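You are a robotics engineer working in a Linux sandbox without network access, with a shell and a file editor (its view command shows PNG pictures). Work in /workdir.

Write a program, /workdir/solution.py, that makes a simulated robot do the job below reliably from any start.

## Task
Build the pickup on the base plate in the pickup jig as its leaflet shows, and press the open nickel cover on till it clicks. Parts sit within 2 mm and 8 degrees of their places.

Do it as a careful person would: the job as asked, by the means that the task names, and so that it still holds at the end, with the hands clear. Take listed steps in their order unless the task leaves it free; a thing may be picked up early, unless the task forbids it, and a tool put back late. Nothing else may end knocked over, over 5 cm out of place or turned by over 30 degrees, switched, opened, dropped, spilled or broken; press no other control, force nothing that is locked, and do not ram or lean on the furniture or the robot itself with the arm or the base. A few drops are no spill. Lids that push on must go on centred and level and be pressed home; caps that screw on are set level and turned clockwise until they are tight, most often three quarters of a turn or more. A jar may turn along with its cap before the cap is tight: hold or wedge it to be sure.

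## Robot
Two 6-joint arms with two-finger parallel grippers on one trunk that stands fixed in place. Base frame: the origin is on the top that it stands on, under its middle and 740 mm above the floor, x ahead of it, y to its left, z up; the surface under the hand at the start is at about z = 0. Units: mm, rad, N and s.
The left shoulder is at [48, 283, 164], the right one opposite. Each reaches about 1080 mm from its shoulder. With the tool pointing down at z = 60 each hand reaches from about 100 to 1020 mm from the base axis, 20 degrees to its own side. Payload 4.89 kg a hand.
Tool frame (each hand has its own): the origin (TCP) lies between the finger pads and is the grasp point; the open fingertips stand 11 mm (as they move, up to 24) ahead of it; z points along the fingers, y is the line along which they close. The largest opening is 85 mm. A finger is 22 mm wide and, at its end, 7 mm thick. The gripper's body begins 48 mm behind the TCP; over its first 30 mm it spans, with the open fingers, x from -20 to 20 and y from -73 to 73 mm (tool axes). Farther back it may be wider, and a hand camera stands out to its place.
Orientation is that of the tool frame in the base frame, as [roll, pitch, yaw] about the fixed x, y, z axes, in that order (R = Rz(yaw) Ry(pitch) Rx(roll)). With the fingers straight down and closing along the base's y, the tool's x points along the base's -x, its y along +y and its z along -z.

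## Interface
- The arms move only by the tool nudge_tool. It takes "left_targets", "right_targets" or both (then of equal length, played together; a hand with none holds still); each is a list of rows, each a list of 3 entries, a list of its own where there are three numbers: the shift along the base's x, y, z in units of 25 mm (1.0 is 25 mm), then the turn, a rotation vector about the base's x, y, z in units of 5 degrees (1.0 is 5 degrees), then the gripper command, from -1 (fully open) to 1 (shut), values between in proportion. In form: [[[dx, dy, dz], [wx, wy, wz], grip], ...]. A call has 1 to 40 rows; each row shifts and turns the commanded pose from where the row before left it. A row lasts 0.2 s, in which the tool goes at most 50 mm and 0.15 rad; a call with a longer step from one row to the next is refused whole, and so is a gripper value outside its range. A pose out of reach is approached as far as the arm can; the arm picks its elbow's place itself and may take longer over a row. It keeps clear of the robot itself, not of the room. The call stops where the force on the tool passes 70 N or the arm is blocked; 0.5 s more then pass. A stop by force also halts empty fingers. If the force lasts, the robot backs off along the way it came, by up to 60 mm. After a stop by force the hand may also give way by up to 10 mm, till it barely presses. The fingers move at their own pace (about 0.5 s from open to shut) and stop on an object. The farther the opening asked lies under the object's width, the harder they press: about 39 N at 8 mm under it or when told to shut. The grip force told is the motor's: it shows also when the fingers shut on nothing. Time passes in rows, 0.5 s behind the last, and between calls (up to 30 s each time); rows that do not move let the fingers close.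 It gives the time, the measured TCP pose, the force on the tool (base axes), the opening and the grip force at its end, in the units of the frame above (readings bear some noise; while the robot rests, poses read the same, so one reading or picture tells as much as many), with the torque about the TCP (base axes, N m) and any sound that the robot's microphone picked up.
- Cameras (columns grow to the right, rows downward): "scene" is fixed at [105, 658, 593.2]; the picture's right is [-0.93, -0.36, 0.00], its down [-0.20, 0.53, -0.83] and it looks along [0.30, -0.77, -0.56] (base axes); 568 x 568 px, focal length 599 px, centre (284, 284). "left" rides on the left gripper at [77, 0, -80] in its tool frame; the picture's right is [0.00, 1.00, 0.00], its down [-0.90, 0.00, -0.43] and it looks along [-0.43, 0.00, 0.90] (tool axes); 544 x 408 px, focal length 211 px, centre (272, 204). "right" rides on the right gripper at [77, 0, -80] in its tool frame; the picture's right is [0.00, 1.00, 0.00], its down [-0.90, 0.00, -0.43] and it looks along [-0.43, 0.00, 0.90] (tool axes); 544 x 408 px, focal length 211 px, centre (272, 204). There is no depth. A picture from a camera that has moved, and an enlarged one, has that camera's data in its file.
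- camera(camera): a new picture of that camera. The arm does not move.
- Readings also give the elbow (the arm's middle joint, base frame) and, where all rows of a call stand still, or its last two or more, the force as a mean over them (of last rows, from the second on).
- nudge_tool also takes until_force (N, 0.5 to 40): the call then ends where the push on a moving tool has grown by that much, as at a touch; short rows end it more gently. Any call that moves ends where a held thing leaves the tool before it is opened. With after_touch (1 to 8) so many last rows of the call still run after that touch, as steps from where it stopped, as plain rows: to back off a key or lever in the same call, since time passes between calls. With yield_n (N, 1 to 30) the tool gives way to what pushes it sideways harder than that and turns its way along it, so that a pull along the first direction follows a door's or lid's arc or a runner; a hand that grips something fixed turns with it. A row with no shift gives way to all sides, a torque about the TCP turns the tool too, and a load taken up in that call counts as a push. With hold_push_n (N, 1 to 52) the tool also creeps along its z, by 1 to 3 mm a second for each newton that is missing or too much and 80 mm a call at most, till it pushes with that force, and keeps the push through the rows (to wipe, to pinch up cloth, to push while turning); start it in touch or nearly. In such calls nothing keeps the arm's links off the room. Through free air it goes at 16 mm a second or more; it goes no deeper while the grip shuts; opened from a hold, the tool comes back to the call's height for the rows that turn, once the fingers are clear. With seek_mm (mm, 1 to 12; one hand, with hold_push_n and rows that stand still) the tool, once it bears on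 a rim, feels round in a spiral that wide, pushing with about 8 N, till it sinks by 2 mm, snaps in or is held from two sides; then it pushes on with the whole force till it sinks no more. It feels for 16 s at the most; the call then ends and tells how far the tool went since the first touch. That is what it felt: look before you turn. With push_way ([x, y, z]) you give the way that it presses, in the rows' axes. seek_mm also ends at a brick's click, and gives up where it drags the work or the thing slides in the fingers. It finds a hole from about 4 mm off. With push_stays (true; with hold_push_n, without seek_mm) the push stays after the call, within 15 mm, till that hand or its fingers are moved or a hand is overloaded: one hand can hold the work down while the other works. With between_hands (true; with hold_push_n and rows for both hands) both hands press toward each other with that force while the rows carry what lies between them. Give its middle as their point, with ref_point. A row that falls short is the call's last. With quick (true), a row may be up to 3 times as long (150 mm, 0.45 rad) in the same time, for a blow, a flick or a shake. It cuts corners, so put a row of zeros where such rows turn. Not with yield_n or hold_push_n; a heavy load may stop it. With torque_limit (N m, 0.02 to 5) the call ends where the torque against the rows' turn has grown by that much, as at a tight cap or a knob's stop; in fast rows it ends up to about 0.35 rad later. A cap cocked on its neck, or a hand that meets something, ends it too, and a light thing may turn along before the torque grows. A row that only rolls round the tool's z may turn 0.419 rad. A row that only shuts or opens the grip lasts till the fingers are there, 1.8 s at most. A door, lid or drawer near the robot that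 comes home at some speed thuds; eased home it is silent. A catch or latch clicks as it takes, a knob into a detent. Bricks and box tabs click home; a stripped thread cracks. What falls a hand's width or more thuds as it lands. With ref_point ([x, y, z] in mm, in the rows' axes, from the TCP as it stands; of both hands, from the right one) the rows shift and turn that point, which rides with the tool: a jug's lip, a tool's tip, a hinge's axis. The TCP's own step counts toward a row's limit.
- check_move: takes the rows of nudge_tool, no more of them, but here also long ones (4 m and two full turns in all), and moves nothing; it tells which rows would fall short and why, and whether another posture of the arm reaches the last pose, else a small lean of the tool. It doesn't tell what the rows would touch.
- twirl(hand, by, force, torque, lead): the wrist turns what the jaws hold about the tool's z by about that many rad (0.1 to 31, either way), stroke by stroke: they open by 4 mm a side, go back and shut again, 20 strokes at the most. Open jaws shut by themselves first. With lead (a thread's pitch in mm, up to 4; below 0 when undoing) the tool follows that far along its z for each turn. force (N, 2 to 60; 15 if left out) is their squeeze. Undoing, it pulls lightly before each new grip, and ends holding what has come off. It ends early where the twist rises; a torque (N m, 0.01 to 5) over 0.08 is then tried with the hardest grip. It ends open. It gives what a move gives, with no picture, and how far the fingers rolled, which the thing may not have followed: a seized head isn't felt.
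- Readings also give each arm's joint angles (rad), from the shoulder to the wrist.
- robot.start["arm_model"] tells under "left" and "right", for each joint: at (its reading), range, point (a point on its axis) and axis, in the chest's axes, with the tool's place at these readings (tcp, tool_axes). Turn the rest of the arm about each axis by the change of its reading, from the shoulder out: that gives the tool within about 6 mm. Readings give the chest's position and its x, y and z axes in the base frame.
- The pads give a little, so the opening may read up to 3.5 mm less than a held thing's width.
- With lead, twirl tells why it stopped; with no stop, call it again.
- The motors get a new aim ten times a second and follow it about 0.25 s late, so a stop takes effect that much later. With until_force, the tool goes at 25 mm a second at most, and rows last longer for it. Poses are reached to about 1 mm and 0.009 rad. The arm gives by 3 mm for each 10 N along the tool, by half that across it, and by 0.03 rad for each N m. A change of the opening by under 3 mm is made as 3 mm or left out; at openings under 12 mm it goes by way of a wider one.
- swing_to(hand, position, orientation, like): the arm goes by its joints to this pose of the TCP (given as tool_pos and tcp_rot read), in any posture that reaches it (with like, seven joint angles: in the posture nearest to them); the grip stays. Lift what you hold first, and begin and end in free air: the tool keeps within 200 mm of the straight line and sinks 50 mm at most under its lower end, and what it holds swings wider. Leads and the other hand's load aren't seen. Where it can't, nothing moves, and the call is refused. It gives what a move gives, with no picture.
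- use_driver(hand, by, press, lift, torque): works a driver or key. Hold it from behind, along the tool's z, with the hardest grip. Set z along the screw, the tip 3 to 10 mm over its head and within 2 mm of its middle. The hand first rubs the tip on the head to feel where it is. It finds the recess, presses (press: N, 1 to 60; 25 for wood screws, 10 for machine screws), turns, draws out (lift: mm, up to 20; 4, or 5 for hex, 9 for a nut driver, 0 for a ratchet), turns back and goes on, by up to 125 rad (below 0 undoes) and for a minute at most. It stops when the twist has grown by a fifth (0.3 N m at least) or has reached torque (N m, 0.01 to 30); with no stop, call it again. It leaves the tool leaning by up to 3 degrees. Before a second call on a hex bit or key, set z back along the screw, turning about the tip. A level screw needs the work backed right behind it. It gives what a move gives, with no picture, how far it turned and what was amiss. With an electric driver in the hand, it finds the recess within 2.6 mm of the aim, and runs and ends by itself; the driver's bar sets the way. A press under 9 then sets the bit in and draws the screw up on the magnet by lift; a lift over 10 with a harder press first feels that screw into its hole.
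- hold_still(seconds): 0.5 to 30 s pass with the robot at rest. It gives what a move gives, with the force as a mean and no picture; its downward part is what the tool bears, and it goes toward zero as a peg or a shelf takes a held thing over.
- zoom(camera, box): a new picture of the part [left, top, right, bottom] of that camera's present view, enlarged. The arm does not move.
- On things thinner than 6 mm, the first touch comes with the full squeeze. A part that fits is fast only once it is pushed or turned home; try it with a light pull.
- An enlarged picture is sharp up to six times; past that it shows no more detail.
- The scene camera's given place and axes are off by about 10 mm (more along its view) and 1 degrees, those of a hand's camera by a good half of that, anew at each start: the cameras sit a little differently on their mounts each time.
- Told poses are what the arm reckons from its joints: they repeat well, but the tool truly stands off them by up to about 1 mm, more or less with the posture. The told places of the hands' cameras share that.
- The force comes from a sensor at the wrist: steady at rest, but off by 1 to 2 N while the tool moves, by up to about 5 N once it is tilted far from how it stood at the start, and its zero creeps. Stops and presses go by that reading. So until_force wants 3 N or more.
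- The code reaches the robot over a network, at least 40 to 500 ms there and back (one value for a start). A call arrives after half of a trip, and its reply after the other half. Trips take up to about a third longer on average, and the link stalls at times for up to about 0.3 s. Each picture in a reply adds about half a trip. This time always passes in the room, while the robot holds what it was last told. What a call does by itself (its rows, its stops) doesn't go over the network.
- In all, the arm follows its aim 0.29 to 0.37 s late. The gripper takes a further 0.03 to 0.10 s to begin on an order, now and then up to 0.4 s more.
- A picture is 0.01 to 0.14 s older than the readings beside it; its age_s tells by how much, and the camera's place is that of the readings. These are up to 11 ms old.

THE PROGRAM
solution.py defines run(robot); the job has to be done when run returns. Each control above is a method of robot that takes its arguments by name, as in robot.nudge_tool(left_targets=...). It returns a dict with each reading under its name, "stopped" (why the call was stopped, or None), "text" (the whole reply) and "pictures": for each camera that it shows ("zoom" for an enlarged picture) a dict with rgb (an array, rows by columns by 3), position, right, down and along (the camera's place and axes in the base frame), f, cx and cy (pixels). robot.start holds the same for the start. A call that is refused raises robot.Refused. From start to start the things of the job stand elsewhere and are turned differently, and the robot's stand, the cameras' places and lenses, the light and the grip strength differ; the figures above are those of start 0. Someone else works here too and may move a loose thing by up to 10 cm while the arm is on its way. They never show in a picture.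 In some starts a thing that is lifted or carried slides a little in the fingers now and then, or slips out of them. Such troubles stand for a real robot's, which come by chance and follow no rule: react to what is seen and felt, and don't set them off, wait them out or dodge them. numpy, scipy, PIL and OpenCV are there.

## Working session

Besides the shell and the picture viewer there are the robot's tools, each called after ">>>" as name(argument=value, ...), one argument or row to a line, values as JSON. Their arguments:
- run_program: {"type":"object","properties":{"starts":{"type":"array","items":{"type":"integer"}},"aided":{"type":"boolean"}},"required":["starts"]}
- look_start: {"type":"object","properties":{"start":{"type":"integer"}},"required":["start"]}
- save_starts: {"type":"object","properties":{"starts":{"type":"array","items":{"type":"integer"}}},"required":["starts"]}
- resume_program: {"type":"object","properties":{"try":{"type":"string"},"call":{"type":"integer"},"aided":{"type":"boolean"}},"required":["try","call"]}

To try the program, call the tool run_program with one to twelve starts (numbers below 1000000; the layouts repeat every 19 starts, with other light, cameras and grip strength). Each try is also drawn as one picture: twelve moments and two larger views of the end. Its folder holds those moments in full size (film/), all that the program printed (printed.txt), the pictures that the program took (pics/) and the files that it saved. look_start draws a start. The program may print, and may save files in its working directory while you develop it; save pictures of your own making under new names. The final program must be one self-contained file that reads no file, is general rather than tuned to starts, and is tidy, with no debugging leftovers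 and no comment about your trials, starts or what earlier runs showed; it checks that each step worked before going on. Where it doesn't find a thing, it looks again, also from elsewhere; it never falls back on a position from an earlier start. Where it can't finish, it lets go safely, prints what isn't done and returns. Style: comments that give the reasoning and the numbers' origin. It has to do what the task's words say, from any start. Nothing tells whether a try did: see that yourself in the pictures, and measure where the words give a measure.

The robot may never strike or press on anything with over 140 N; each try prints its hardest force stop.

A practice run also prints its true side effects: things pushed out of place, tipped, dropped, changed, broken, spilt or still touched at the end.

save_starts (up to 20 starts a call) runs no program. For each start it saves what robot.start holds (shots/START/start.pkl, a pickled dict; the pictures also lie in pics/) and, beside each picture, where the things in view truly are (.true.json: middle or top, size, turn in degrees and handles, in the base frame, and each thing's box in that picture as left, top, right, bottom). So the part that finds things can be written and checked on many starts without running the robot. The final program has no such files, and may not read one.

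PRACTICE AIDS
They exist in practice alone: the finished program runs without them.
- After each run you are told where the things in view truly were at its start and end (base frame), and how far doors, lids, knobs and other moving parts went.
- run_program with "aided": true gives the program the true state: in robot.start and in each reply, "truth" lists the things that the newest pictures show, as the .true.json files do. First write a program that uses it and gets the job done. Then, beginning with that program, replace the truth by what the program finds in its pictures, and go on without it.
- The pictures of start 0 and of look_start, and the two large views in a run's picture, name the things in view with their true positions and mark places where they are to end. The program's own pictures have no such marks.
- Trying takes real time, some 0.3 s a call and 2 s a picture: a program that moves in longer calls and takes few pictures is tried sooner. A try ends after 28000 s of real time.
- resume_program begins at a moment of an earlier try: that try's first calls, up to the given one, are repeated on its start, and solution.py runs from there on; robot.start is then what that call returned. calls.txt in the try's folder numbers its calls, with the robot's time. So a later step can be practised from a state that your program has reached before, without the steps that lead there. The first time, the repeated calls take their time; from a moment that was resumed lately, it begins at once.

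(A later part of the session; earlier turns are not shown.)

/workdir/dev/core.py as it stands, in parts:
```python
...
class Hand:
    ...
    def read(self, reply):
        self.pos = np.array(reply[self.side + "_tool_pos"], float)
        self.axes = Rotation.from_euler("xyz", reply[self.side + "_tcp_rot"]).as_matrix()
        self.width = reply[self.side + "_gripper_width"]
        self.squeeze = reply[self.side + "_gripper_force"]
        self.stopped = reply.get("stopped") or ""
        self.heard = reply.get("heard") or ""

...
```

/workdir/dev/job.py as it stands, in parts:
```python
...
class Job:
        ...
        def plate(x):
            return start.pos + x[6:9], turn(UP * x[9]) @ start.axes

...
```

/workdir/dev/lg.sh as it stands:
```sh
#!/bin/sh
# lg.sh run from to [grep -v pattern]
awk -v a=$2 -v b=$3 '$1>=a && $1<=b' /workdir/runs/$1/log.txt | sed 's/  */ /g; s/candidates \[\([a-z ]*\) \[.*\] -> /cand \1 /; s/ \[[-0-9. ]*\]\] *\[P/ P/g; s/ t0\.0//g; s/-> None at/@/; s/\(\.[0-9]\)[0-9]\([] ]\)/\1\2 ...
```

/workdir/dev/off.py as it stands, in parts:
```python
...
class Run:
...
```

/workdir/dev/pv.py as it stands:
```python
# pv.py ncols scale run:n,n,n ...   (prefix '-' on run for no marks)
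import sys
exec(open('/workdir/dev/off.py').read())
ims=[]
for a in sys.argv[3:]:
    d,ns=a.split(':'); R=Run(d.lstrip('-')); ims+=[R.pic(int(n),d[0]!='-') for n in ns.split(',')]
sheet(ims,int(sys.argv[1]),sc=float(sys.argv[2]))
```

```bash
cd /workdir; W=175 sh dev/lg.sh 059_start163 60 452 'open_to|check_hold|inspect|release|free_spots' | head -170
```

```text
 63 confirm [magnet P(313.7 155.4 4.3 y4.0 s0.91) [320.5 143.8 364.0]] -> [magnet P(314.4 155.4 18.3 y2.7 s0.83) V61 True] m0.9 P(314.3 155.3 18.0 y2.8 t2.0 s0.89)
 64 > grasp [G(-90,0,0) P(314.4 155.4 18.3 y2.7 s0.83)] t=102
 67 open_to [21.5] @ [315.0 155.2 95.0] F [0.3 0.2 0.5] w 20.0 q 0.0 
 68 match magnet d[-2.1 -1.5 0.0] s0.9 fit P(312.4 154.1 18.3 y2.8 s0.85)
 69 lower [[312.4 154.1 51.3]] -> -0.9 at [313.2 153.7 50.4] F [0.7 0.4 -0.3] w 20.0 q 0.1 
 70 match magnet d[-0.3 0.0 0.0] s0.9 fit P(312.3 154.2 18.3 y2.8 s0.93)
 72 lower [[312.3 154.2 37.9]] -> 0.6 at [312.0 154.3 38.5] F [0.5 -0.2 0.2] w 20.0 q 0.0 STOP
 73 open_to [8.0] @ [312.0 154.3 38.8] F [0.4 0.0 0.3] w 12.4 q 14.0 
 74 take -> G(-90,0,0)
 74 > put [magnet(0, 0)] t=121
 78 match magnet d[-1.2 0.6 0.0] s0.8 fit P(335.0 -60.4 74.6 y-0.1 t0.5 s0.69)
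 80 match magnet d[0.3 0.0 0.0] s0.8 fit P(336.0 -60.4 49.8 y-0.0 t0.6 s0.66)
 83 line_up [magnet(0, 0)] @ [336.6 -1.1 55.7] F [0.4 0.4 -0.2] w 12.4 q 13.7 
 84 lower [[336.5 -1.0 48.3] 6 0.7] -> 3.6 at [336.6 -1.0 52.0] F [1.1 0.3 0.6] w 12.4 q 13.8 STOP
 84 insert [magnet 50.8] -> True
 85 open_to [20.4] @ [336.6 -0.9 52.0] F [0.8 0.1 0.3] w 20.8 q 0.0 
 90 match magnet d[1.5 0.3 0.0] s0.9 fit P(337.5 -0.0 30.3 y-0.2 s0.86)
 90 seated [magnet(0, 0) V90] -> False
 90 > attempt [magnet(0, 0)] t=144
 92 cand magnet [[P(337.6 0.7 18.3 y-0.0 s0.87) P(308.6 -31.3 18.3 y-0.0 s0.65) P(371.6 -35.3 4.3 y4.0 s0.64) [333.3 0.5 364.2]]]
 96 confirm [magnet P(337.6 0.7 18.3 y-0.0 s0.87) [333.3 0.5 364.2]] -> [magnet P(337.1 0.4 30.6 y-0.3 t5.0 s0.82) V94 False] m0.9 P(337.1 0.4 30.6 y-0.3 t5.0 s0.82)
 97 > grasp [G(90,0,0) P(337.1 0.4 30.6 y-0.3 t5.0 s0.82)] t=152
 100 open_to [21.5] @ [336.6 0.1 94.7] F [0.3 0.2 -0.5] w 20.8 q 0.1 
 101 match magnet d[-0.9 1.2 0.0] s0.9 fit P(336.2 1.4 30.6 y-0.3 t5.0 s0.85)
 102 lower [[336.2 1.4 63.6]] -> -0.2 at [335.8 0.3 63.4] F [1.2 0.3 -0.1] w 20.8 q 0.0 
 103 match magnet d[0.0 0.0 0.0] s0.9 fit P(336.4 1.5 30.6 y-0.1 t5.0 s0.91)
 105 lower [[336.4 1.5 48.2]] -> 2.0 at [336.5 1.3 50.3] F [1.0 0.9 0.9] w 20.8 q 0.0 STOP
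 106 open_to [8.0] @ [336.4 1.2 50.5] F [0.9 0.3 0.2] w 12.4 q 13.2 
 107 take -> G(90,0,0)
 107 > park [0] t=171
 107 free_spots [0] -> [[[445.7 69.4 0.3] -27.4] [[445.7 79.4 0.3] -26.4] [[445.7 219.4 0.3] -9.6] [[445.7 229.4 0.3] -8.2] [[435.7 239.4 0.3] -7.0] [[445.7 239.4 0.3] -6.8] [
 108 > set_down [[445.7 69.4 0.3] R(y-27.5)] t=171
 112 lower [[445.7 69.4 44.3]] -> 0.6 at [445.4 70.2 44.9] F [0.4 0.1 0.8] w 12.4 q 12.8 
 113 lower [[445.7 69.4 22.3] 3.0 0.8] -> 2.5 at [445.4 69.9 24.8] F [0.6 0.5 0.8] w 12.4 q 13.1 STOP
 114 open_to [20.4] @ [445.4 69.9 24.7] F [0.7 0.6 0.2] w 20.8 q 0.0 
 119 match magnet d[1.5 -0.3 0.0] s0.22
 119 seated [magnet(0, 0) V119] -> False
 119 > attempt [magnet(0, 0)] t=195
 121 cand magnet [[P(445.2 70.0 4.3 y64.0 s0.94) [431.8 64.4 363.1]]]
 125 confirm [magnet P(445.2 70.0 4.3 y64.0 s0.94) [431.8 64.4 363.1]] -> [magnet P(445.6 70.2 4.3 y61.9 s0.67) V123 True] m0.9 P(445.5 70.3 4.3 y62.0 t4.8 s0.85)
 126 > grasp [G(-90,0,0) P(445.6 70.2 4.3 y61.9 s0.67)] t=203
 129 open_to [21.5] @ [445.1 70.3 95.5] F [-0.3 0.2 -0.1] w 20.8 q 0.0 
 130 match magnet d[-0.6 -0.9 0.0] s0.9 fit P(445.1 69.3 4.3 y62.4 s0.77)
 131 lower [[445.1 69.3 37.3]] -> -0.9 at [444.9 68.4 36.4] F [-0.2 0.0 0.3] w 20.8 q 0.1 
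 132 match magnet d[-0.3 0.3 0.0] s0.9 fit P(444.9 69.4 4.3 y62.6 s0.88)
 134 lower [[444.9 69.4 23.9]] -> 0.4 at [444.6 69.1 24.3] F [0.1 1.2 3.2] w 20.8 q 0.0 
 135 open_to [8.0] @ [444.7 68.9 24.5] F [0.1 1.2 2.8] w 12.4 q 12.8 
 136 take -> G(-90,0,0)
 136 > put [magnet(0, 0)] t=222
 140 match magnet d[-0.9 -0.9 0.0] s0.8 fit P(334.9 -61.2 74.6 y-0.2 t0.2 s0.75)
 142 match magnet d[0.0 0.6 0.0] s0.8 fit P(336.0 -60.4 49.1 y-0.1 t0.1 s0.74)
 148 line_up [magnet(0, 0)] @ [336.3 -0.3 55.0] F [0.7 0.2 0.1] w 12.4 q 12.7 
 149 lower [[336.4 -0.2 47.9] 6 0.7] -> 2.4 at [336.5 -0.6 50.4] F [1.5 0.3 0.8] w 12.4 q 12.3 STOP
 149 insert [magnet 50.4] -> True
 150 open_to [20.4] @ [336.5 -0.5 50.3] F [0.7 0.6 -0.4] w 20.8 q 0.0 
 155 match magnet d[1.5 0.6 0.0] s0.9 fit P(337.4 0.1 30.3 y-0.2 s0.90)
 155 seated [magnet(0, 0) V155] -> False
 155 > attempt [magnet(0, 0)] t=250
 157 cand magnet [[P(337.4 0.6 18.3 y-0.0 s0.90) P(351.4 -6.4 4.3 y-0.0 s0.68) P(368.4 30.6 18.3 y-0.0 s0.65) [334.2 1.8 363.2]]]
 161 confirm [magnet P(337.4 0.6 18.3 y-0.0 s0.90) [334.2 1.8 363.2]] -> [magnet P(336.7 0.4 31.0 y-0.3 t5.7 s0.80) V159 False] m0.8 P(336.7 0.4 31.0 y-0.3 t5.7 s0.80)
 162 > grasp [G(90,0,0) P(336.7 0.4 31.0 y-0.3 t5.7 s0.80)] t=257
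 165 open_to [21.5] @ [336.9 0.3 94.7] F [-0.3 -0.2 0.3] w 20.8 q 0.0 
 166 match magnet d[-0.6 1.2 0.0] s0.9 fit P(336.1 1.5 31.0 y-0.0 t5.7 s0.83)
 167 lower [[336.1 1.5 64.0]] -> -0.4 at [336.3 0.6 63.6] F [0.4 0.7 -0.3] w 20.8 q 0.0 
 168 match magnet d[-0.3 0.0 0.0] s0.9 fit P(335.8 1.3 31.0 y-0.3 t5.7 s0.86)
 170 lower [[335.8 1.3 48.6]] -> 1.9 at [336.0 1.3 50.5] F [-0.4 0.2 0.9] w 20.8 q 0.0 STOP
 171 open_to [8.0] @ [336.1 1.3 50.7] F [0.2 0.6 0.1] w 12.4 q 12.8 
 172 take -> G(90,0,0)
 172 > park [0] t=276
 172 free_spots [0] -> [[[445.7 69.4 0.3] -27.4] [[445.7 79.4 0.3] -26.4] [[445.7 219.4 0.3] -9.6] [[445.7 229.4 0.3] -8.2] [[435.7 239.4 0.3] -7.0] [[445.7 239.4 0.3] -6.8] [
 173 > set_down [[445.7 69.4 0.3] R(y-27.5)] t=276
 177 lower [[445.7 69.4 44.3]] -> -0.3 at [447.1 69.9 44.0] F [-0.2 0.1 -0.1] w 12.4 q 13.4 
 178 lower [[445.7 69.4 22.3] 3.0 0.8] -> 2.4 at [446.8 70.1 24.7] F [0.6 -0.1 0.3] w 12.4 q 13.0 STOP
 179 open_to [20.4] @ [446.8 70.1 24.6] F [0.3 -0.2 -0.5] w 20.8 q 0.0 
 184 match magnet d[1.8 0.6 0.0] s0.22
 184 seated [magnet(0, 0) V184] -> False
 184 > attempt [magnet(0, 0)] t=301
 186 cand magnet [[P(446.6 71.0 4.3 y64.0 s0.94) [432.7 64.8 363.7]]]
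 190 confirm [magnet P(446.6 71.0 4.3 y64.0 s0.94) [432.7 64.8 363.7]] -> [magnet P(446.7 70.3 4.3 y62.0 s0.67) V188 True] m0.9 P(446.6 70.4 4.3 y62.1 t4.7 s0.84)
 191 > grasp [G(-90,0,0) P(446.7 70.3 4.3 y62.0 s0.67)] t=309
 194 open_to [21.5] @ [446.9 71.0 94.9] F [0.4 0.2 0.0] w 20.8 q 0.2 
 195 match magnet d[-0.6 -0.9 0.0] s0.9 fit P(446.1 69.4 4.3 y62.8 s0.63)
 196 lower [[446.1 69.4 37.3]] -> -0.0 at [446.9 69.2 37.3] F [0.4 0.5 0.0] w 20.8 q 0.0 
 197 match magnet d[0.0 0.0 0.0] s0.9 fit P(446.1 69.4 4.3 y62.4 s0.68)
 199 lower [[446.1 69.4 23.9]] -> 0.7 at [446.8 69.0 24.6] F [0.1 0.6 1.4] w 20.8 q 0.2 
 200 open_to [8.0] @ [446.7 68.7 24.9] F [-0.6 -0.4 3.0] w 12.4 q 14.1 
 201 take -> G(-90,0,0)
 201 > put [magnet(0, 0)] t=328
 205 match magnet d[-1.5 -1.2 0.0] s0.8 fit P(335.0 -61.8 73.8 y-0.2 t0.1 s0.77)
 207 match magnet d[0.3 0.3 0.0] s0.8 fit P(336.7 -60.1 49.2 y-0.0 t0.1 s0.80)
 210 line_up [magnet(0, 0)] @ [337.2 -0.9 55.7] F [-0.1 0.8 -0.1] w 12.4 q 13.9 
 211 lower [[336.7 -0.8 48.4] 6 0.7] -> 3.2 at [337.2 -1.0 51.7] F [0.6 0.0 0.8] w 12.4 q 14.0 STOP
 211 insert [magnet 50.9] -> True
 212 open_to [20.4] @ [337.1 -1.0 51.7] F [0.6 0.2 -0.2] w 20.8 q 0.1 
 217 match magnet d[2.7 1.2 0.0] s0.8 fit P(338.6 0.8 30.3 y-0.6 s0.78)
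 217 seated [magnet(0, 0) V217] -> False
 217 > attempt [magnet(0, 0)] t=352
 219 cand magnet [[P(337.4 1.1 18.3 y-0.0 s0.86) P(351.4 5.1 4.3 y-0.0 s0.67) P(309.4 -27.9 34.3 y-0.0 s0.66) P(337.4 -15.9 4.3 y-0.0 s0.66) [334.3 1.0 363.2]]]
 223 confirm [magnet P(337.4 1.1 18.3 y-0.0 s0.86) [334.3 1.0 363.2]] -> [magnet P(337.8 0.9 32.4 y-0.3 t5.7 s0.94) V221 False] m0.9 P(337.8 0.9 32.4 y-0.3 t5.7 s0.94)
 224 > grasp [G(90,0,0) P(337.8 0.9 32.4 y-0.3 t5.7 s0.94)] t=359
 227 open_to [21.5] @ [337.6 -0.1 94.8] F [0.7 -0.2 -0.4] w 20.8 q 0.1 
 228 match magnet d[-1.2 1.5 0.0] s0.9 fit P(336.5 2.1 32.4 y-0.1 t5.7 s0.73)
 229 lower [[336.5 2.1 65.4]] -> -0.9 at [336.1 1.8 64.5] F [-0.2 0.7 -0.2] w 20.8 q 0.1 
 230 match magnet d[0.3 0.0 0.0] s0.9 fit P(336.7 1.8 32.4 y-0.1 t5.7 s0.76)
 232 lower [[336.7 1.8 50.0]] -> 0.3 at [336.6 1.4 50.4] F [-0.1 -0.1 -0.1] w 20.8 q 0.1 
 233 open_to [8.0] @ [336.5 1.4 50.5] F [0.0 0.3 -0.5] w 12.4 q 12.5 
 234 take -> G(90,0,0)
 234 > park [0] t=379
 234 free_spots [0] -> [[[445.7 69.4 0.3] -27.4] [[445.7 79.4 0.3] -26.4] [[445.7 219.4 0.3] -9.6] [[445.7 229.4 0.3] -8.2] [[435.7 239.4 0.3] -7.0] [[445.7 239.4 0.3] -6.8] [
 235 > set_down [[445.7 69.4 0.3] R(y-27.5)] t=379
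 239 lower [[445.7 69.4 44.3]] -> 0.4 at [445.7 68.5 44.7] F [0.3 -0.2 -0.5] w 12.4 q 13.0 
 240 lower [[445.7 69.4 22.3] 3.0 0.8] -> 3.3 at [445.1 68.6 25.6] F [0.3 0.4 -0.1] w 12.4 q 12.8 STOP
 241 open_to [20.4] @ [445.2 68.6 25.6] F [0.0 0.6 -0.1] w 20.8 q 0.0 
 246 match magnet d[-2.4 0.6 0.0] s0.21
 246 seated [magnet(0, 0) V246] -> False
 246 > attempt [magnet(0, 0)] t=403
 248 cand magnet [[P(446.3 68.5 4.3 y64.0 s0.94) [432.0 62.8 363.7]]]
 252 confirm [magnet P(446.3 68.5 4.3 y64.0 s0.94) [432.0 62.8 363.7]] -> [magnet P(445.9 68.5 4.3 y62.6 s0.67) V250 True] m0.9 P(445.9 68.5 4.3 y62.6 t4.5 s0.83)
 253 > grasp [G(-90,0,0) P(445.9 68.5 4.3 y62.6 s0.67)] t=411
 256 open_to [21.5] @ [445.6 69.0 95.3] F [0.0 0.6 -0.2] w 20.8 q 0.0 
 257 match magnet d[-0.6 -0.9 0.0] s0.9 fit P(445.4 67.5 4.3 y62.9 s0.75)
 258 lower [[445.4 67.5 37.3]] -> -1.0 at [445.6 67.4 36.3] F [0.3 0.4 -0.1] w 20.8 q 0.1 
 259 match magnet d[-0.3 0.0 0.0] s0.9 fit P(445.2 67.5 4.3 y62.6 s0.90)
 261 lower [[445.2 67.5 23.9]] -> 0.5 at [445.8 67.4 24.4] F [0.0 0.0 0.1] w 20.8 q 0.1 
 262 open_to [8.0] @ [445.7 67.4 24.6] F [-0.5 -0.3 0.8] w 12.4 q 14.3 
 263 take -> G(-90,0,0)
 263 > put [magnet(0, 0)] t=429
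 267 match magnet d[-0.9 -1.2 0.0] s0.8 fit P(335.6 -61.8 74.4 y-0.0 t0.3 s0.73)
 269 match magnet d[-0.6 0.3 0.0] s0.8 fit P(335.1 -60.2 49.7 y-0.0 t0.3 s0.69)
 275 line_up [magnet(0, 0)] @ [336.6 -0.9 56.2] F [-0.1 0.3 -0.9] w 12.4 q 14.2 
 276 lower [[336.7 -0.4 48.0] 6 0.7] -> 3.6 at [336.5 -0.7 51.7] F [0.2 -0.3 0.2] w 12.4 q 13.6 STOP
 276 insert [magnet 50.5] -> True
 277 open_to [20.4] @ [336.5 -0.7 51.7] F [0.1 -0.1 -0.5] w 20.8 q 0.0 
 282 match magnet d[1.5 1.2 0.0] s0.8 fit P(337.2 0.8 30.3 y-0.9 s0.61)
 282 seated [magnet(0, 0) V282] -> False
 282 > attempt [magnet(0, 0)] t=457
 284 cand magnet [[P(337.0 0.5 34.3 y-0.0 s0.89) P(351.0 5.5 4.3 y-0.0 s0.67) [333.7 0.8 362.9]]]
 288 confirm [magnet P(337.0 0.5 34.3 y-0.0 s0.89) [333.7 0.8 362.9]] -> [magnet P(337.1 1.0 31.5 y-0.2 t5.5 s0.94) V286 False] m0.9 P(337.1 1.0 31.5 y-0.2 t5.5 s0.94)
 289 > grasp [G(90,0,0) P(337.1 1.0 31.5 y-0.2 t5.5 s0.94)] t=465
 292 open_to [21.5] @ [336.7 0.3 95.9] F [0.1 0.0 -1.0] w 20.8 q 0.0 
 293 match magnet d[-1.2 1.5 0.0] s0.9 fit P(336.0 2.5 31.5 y-0.2 t5.5 s0.83)
 294 lower [[336.0 2.5 64.5]] -> -0.1 at [336.1 2.0 64.4] F [0.3 -0.1 -0.3] w 20.8 q 0.0 
 295 match magnet d[0.0 0.3 0.0] s0.9 fit P(336.0 2.6 31.5 y-0.1 t5.5 s0.73)
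 297 lower [[336.0 2.6 49.1]] -> 1.1 at [336.2 2.5 50.3] F [-0.1 0.3 2.3] w 20.8 q 0.0 
 298 open_to [8.0] @ [336.2 2.2 50.5] F [1.0 1.7 4.1] w 12.4 q 16.0 
 299 take -> G(90,0,0)
 299 > park [0] t=484
 299 free_spots [0] -> [[[445.7 69.4 0.3] -27.4] [[445.7 79.4 0.3] -26.4] [[445.7 219.4 0.3] -9.6] [[445.7 229.4 0.3] -8.2] [[435.7 239.4 0.3] -7.0] [[445.7 239.4 0.3] -6.8] [
 300 > set_down [[445.7 69.4 0.3] R(y-27.5)] t=484
 304 lower [[445.7 69.4 44.3]] -> -0.1 at [446.5 69.8 44.2] F [-0.1 0.2 -1.0] w 12.4 q 15.9 
 305 lower [[445.7 69.4 22.3] 3.0 0.8] -> 2.5 at [446.4 69.5 24.8] F [0.0 -0.2 0.6] w 12.4 q 16.6 STOP
 306 open_to [20.4] @ [446.4 69.5 24.8] F [0.0 0.1 0.2] w 20.8 q 0.0 
 311 match magnet d[0.3 -1.2 0.0] s0.21
 311 seated [magnet(0, 0) V311] -> False
 311 > attempt [magnet(0, 0)] t=509
 313 cand magnet [[P(445.9 70.0 4.3 y64.0 s0.93) [433.1 64.8 363.3]]]
 317 confirm [magnet P(445.9 70.0 4.3 y64.0 s0.93) [433.1 64.8 363.3]] -> [magnet P(446.1 70.1 4.3 y62.4 s0.67) V315 True] m0.9 P(446.1 70.1 4.2 y62.3 t4.5 s0.83)
 318 > grasp [G(-90,0,0) P(446.1 70.1 4.3 y62.4 s0.67)] t=517
 321 open_to [21.5] @ [446.3 70.2 95.1] F [0.2 -0.3 -0.1] w 20.8 q 0.1 
 322 match magnet d[-0.6 -0.9 0.0] s0.9 fit P(445.7 69.3 4.3 y62.2 s0.73)
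 323 lower [[445.7 69.3 37.3]] -> 0.9 at [446.1 69.0 38.2] F [0.4 0.2 -0.1] w 20.8 q 0.1 
 324 match magnet d[-0.3 0.0 0.0] s0.9 fit P(445.5 69.3 4.3 y62.1 s0.80)
 326 lower [[445.5 69.3 23.9]] -> 0.5 at [445.9 68.9 24.4] F [-0.2 0.3 0.5] w 20.8 q 0.0 STOP
 327 open_to [8.0] @ [446.0 68.9 24.6] F [0.0 0.2 0.6] w 12.4 q 14.6 
 328 take -> G(-90,0,0)
 328 > put [magnet(0, 0)] t=536
 332 match magnet d[-0.9 -1.2 0.0] s0.8 fit P(335.4 -62.5 74.4 y-0.0 t0.2 s0.76)
 334 match magnet d[-0.3 0.6 0.0] s0.8 fit P(335.4 -59.9 49.3 y0.4 t0.4 s0.64)
 340 line_up [magnet(0, 0)] @ [336.6 0.5 55.8] F [-0.1 0.1 -0.6] w 12.8 q 14.4 
 341 lower [[336.8 0.3 48.0] 6 0.7] -> 3.1 at [336.9 -0.0 51.2] F [-0.4 -0.4 0.3] w 12.4 q 14.9 STOP
```

```bash
cd /workdir && grep -E "tie_to|calibrate|END" runs/059_start163/log.txt | cut -c1-200; python dev/pv.py 2 1.3 059_start163:80,81,90,142; cat > dev/st10.py <<'E'
# in-hand offset along the closing line against the placement error along it
exec(open('/workdir/dev/off.py').read())
import re
P=lambda l:np.array([float(x) for x in re.search(r'fit P\((\S+) (\S+) \S+ y(\S+)',l).groups()])[:2]
F={}
for d in sorted(sum((glob.glob('/workdir/runs/%s_*'%p) for p in sys.argv[1:]),[])):
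    R=Run(d.split('/')[-1]); L=R.log; st=[e for e in R.ev if e[0]=='state']; views=[e for e in R.ev if e[0]=='view']; held=None
    for i,l in enumerate(L):
        if re.search(r'match plate.* fit',l): plate=P(l)
        m=re.search(r'line_up \[(.*)\((\S+), (\S+)\)',l)
        if m:
            n=int(l.split()[0]); held=[e for e in st if e[1]<=n][-1][2]['held']; ax=[e for e in views if e[1]<=n][-1][2]['tool'][1]; kind=m[1]
            t0=np.array([float(x) for x in re.search(r' at \[(\S+) (\S+)',l).groups()]); t1=np.array([float(x) for x in re.search(r' at \[(\S+) (\S+)',L[i+1]).groups()]); left=float(re.search(r'-> (\S+)',L[i+1])[1]); p0=plate
            if kind not in('magnet','spacer'): F.setdefault(kind,[]).append((held[0][1],0,0,0,0,0,0,left))
        m=re.search(r'seated \[(magnet|spacer)\((\S+), (\S+)\) V\d+\] -> (True|False)',l)
        if m and held and kind==m[1] and 'fit' in L[i-1]:
            e=P(L[i-1])-plate-[float(m[2]),0]; A=ax[:2,:2]
            F.setdefault(kind+m[2],[]).append((held[0][1],*(e@A),*((t1-t0)@A),*((plate-p0)@A),left)); held=None
print('held y | err tool x y | drift x y | plate move x y | left')
for k in sorted(F):
    A=np.array(F[k]); print(k,len(A),'mean',A.mean(0),'sd',A.std(0))
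    if k[:3] in('mag','spa'): print('   corr with err x',np.nan_to_num(np.corrcoef(A.T))[1],'err y',np.nan_to_num(np.corrcoef(A.T))[2])
A=np.array(F['magnet0']); print(np.polyfit(A[:,0],A[:,2],1),(A[:,2]+A[:,0]).std(),(A[:,2]+A[:,0]).mean())
E
python dev/st10.py 036 038 039 040 049 050 059 2>&1 | grep -v -i warn
```

```text
  36 calibrate [] -> True s0.82
  41 tie_to_fingers [] -> True d[1.63 -0.20 -0.00] s0.87
 451 END t=734 Traceback (most recent call last):
  c /= stddev[:, None]
  c /= stddev[None, :]
held y | err tool x y | drift x y | plate move x y | left
black coil 77 mean [0.06 0.   0.   0.   0.   0.   0.   2.6 ] sd [0.24 0.   0.   0.   0.   0.   0.   0.89]
cover 86 mean [-0.05  0.    0.    0.    0.    0.    0.    4.48] sd [0.31 0.   0.   0.   0.   0.   0.   4.46]
cream coil 73 mean [-0.01  0.    0.    0.    0.    0.    0.    2.79] sd [0.29 0.   0.   0.   0.   0.   0.   1.2 ]
magnet0 89 mean [-0.12 -2.66  3.   -0.1   0.06  0.19  0.24  2.67] sd [ 0.83 30.36 15.99  0.27  0.28  0.83  0.88  0.38]
   corr with err x [-0.12  1.    0.65  0.11 -0.01  0.02  0.02  0.06] err y [-0.24  0.65  1.    0.07  0.01 -0.04 -0.06  0.39]
slug 427 mean [ 0.04  0.    0.    0.    0.    0.    0.   -0.12] sd [0.31 0.   0.   0.   0.   0.   0.   0.45]
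spacer-12.6 81 mean [ 0.    1.03 -0.68 -0.04 -0.08 -0.08 -0.02  3.26] sd [ 0.    9.59 21.53  0.27  0.29  0.18  0.43  0.66]
   corr with err x [ 0.    1.   -0.74  0.12  0.19  0.03  0.    0.16] err y [ 0.   -0.74  1.   -0.1  -0.09 -0.01 -0.01 -0.04]
spacer12.6 79 mean [ 0.    0.89 -0.71 -0.08 -0.11 -0.05  0.01  3.25] sd [ 0.    9.57 21.81  0.3   0.36  0.23  0.38  0.57]
   corr with err x [ 0.    1.   -0.73  0.12  0.06  0.   -0.   -0.14] err y [ 0.   -0.73  1.   -0.16  0.06 -0.01 -0.01  0.1 ]
[-4.61  2.46] 15.81250496125153 2.8806659591455133
```

View /workdir/pics/a.png

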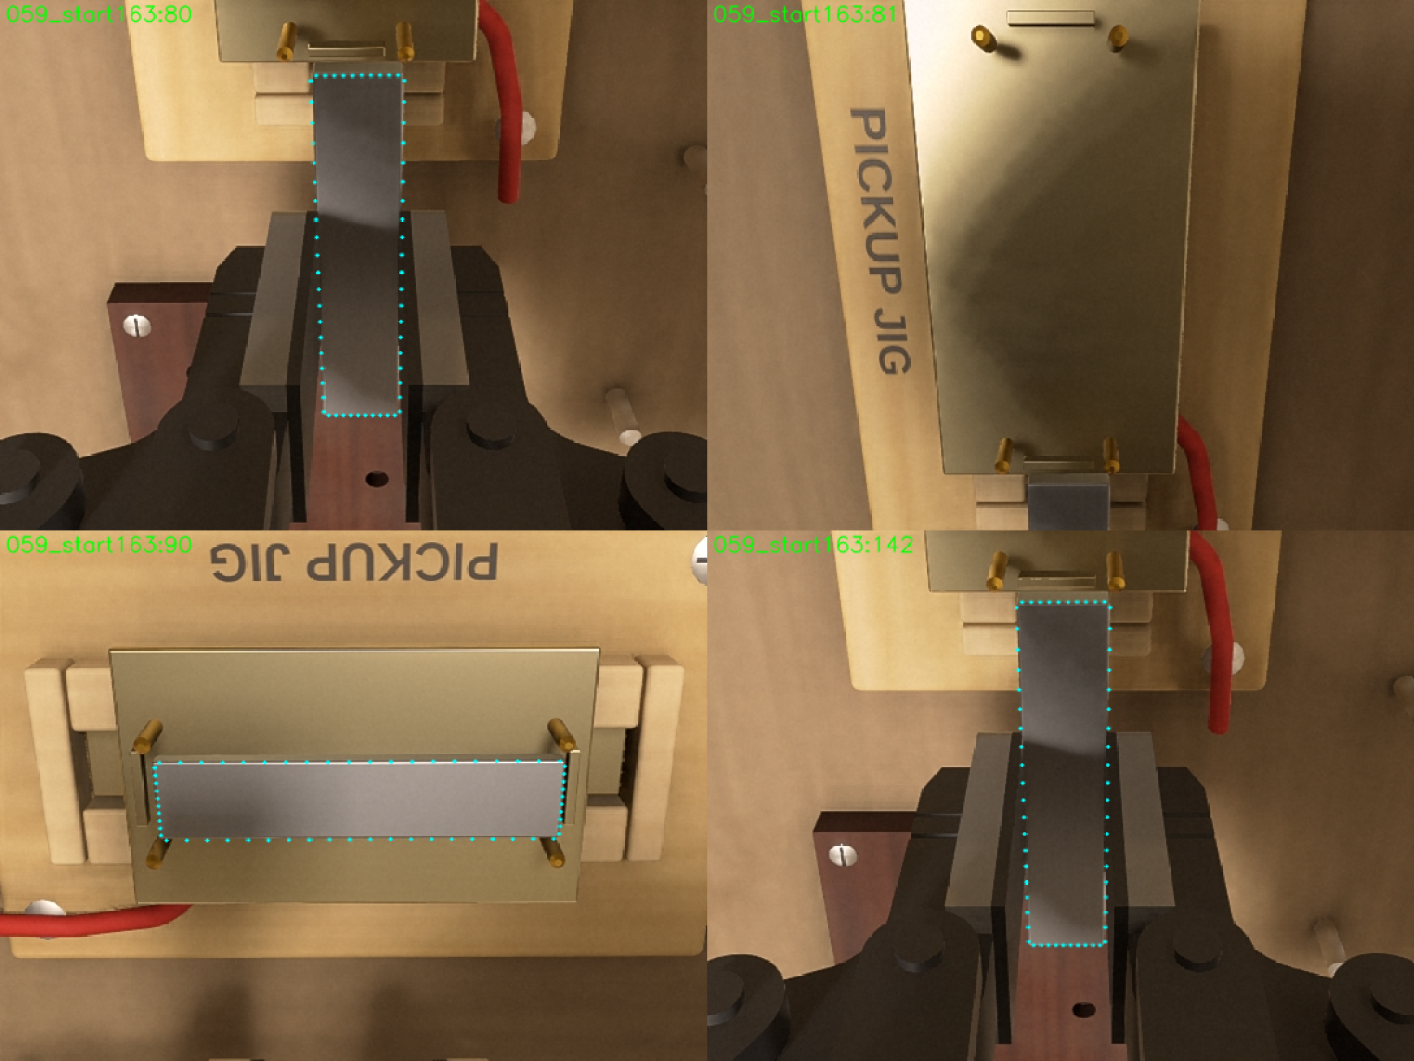

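```bash
cd /workdir && grep -E "match plate" runs/059_start163/log.txt | cut -c1-120 | head -12; echo; echo "failed plate/coil measures in all logged runs:"; grep -E "match (plate|cream coil|black coil)[^f]*s0\.[0-4][0-9]$" runs/0{36,38,39,40,49,50,59}_*/log.txt | sed 's/runs\///; s/\/log.txt//' | grep plate | cut -c1-100; python - <<'E'
import glob,re,numpy as np
D=[]
for f in sum((glob.glob('/workdir/runs/%s_*/log.txt'%p) for p in ('036','038','039','040','049','050','059')),[]):
    L=open(f).read().split('\n'); t=[l for l in L if 'tie_to' in l][-1]; t=[float(x) for x in re.search(r'd\[(\S+) (\S+)',t).groups()]
    i=[k for k,l in enumerate(L) if 'line_up [magnet' in l][0]; l=[l for l in L[:i] if 'match plate' in l][-1]
    m=re.search(r'd\[(\S+) (\S+) \S+ s(\S+)',l); D.append((*t,*map(float,m.groups())))
D=np.array(D); print(len(D)); print(np.percentile(D[:,4],[0,5,10,25,50])); print(np.corrcoef(D.T).round(2)); print(np.abs(D[:,2:4]).max(1).round(1)[np.argsort(-np.abs(D[:,2:4]).max(1))][:15])
E
```

```text
failed plate/coil measures in all logged runs:Traceback (most recent call last):
  File "<stdin>", line 5, in <module>
IndexError: list index out of range
```

```bash
cd /workdir && python - <<'E'
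import glob,re,numpy as np
D=[]
for f in sum((glob.glob('/workdir/runs/%s_*/log.txt'%p) for p in ('036','038','039','040','049','050')),[]):
    L=open(f).read().split('\n'); t=[l for l in L if 'tie_to' in l][-1]; t=[float(x) for x in re.search(r'd\[(\S+) (\S+)',t).groups()]
    i=[k for k,l in enumerate(L) if 'line_up [magnet' in l][0]; l=[l for l in L[:i] if 'match plate' in l][-1]
    m=re.search(r'd\[(\S+) (\S+) \S+ s(\S+)',l); D.append((*t,*map(float,m.groups())))
D=np.array(D); print(len(D)); print(np.percentile(D[:,4],[0,5,10,25,50])); print(np.corrcoef(D.T).round(2)); print(np.abs(D[:,2:4]).max(1).round(1)[np.argsort(-np.abs(D[:,2:4]).max(1))][:15])
E
sed -i "s/    A=np.array(F\[k\]); print(k/    A=np.array(F[k]); A=A[np.abs(A[:,1:3]).max(1)<4]; print(k/; s/^A=np.array(F\['magnet0'\]);/A=np.array(F['magnet0']); A=A[np.abs(A[:,1:3]).max(1)<4];/" dev/st10.py; python dev/st10.py 036 038 039 040 049 050 2>/dev/null | grep -v -E "coil|cover|slug"
```

```text
72
[0.63   0.6555 0.661  0.68   0.71  ]
[[ 1.    0.03 -0.77 -0.21  0.  ]
 [ 0.03  1.    0.27 -0.58  0.11]
 [-0.77  0.27  1.   -0.04  0.11]
 [-0.21 -0.58 -0.04  1.   -0.23]
 [ 0.    0.11  0.11 -0.23  1.  ]]
[2.7 2.4 2.4 2.1 1.8 1.8 1.8 1.8 1.8 1.8 1.5 1.5 1.5 1.5 1.5]
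held y | err tool x y | drift x y | plate move x y | left
magnet0 75 mean [-0.06  0.09 -0.05 -0.09  0.04  0.23  0.29  2.59] sd [0.84 0.47 0.48 0.28 0.29 0.9  0.95 0.31]
   corr with err x [ 0.08  1.   -0.11  0.41  0.01  0.11 -0.07 -0.15] err y [ 0.14 -0.11  1.   -0.16  0.32  0.24 -0.14 -0.15]
spacer-12.6 76 mean [ 0.    0.39 -0.1  -0.05 -0.1  -0.09 -0.02  3.26] sd [0.   0.43 0.5  0.27 0.29 0.18 0.44 0.64]
   corr with err x [ 0.    1.    0.25  0.33  0.25 -0.01 -0.03 -0.11] err y [ 0.    0.25  1.    0.3   0.27 -0.11 -0.32 -0.04]
spacer12.6 74 mean [ 0.    0.25 -0.11 -0.09 -0.12 -0.06  0.01  3.24] sd [0.   0.45 0.45 0.3  0.36 0.23 0.39 0.57]
   corr with err x [ 0.    1.   -0.06  0.36  0.15 -0.26  0.04  0.07] err y [ 0.   -0.06  1.    0.04  0.35 -0.02 -0.56  0.05]
[ 0.08 -0.04] 1.0214742279641622 -0.10376425099848019
```

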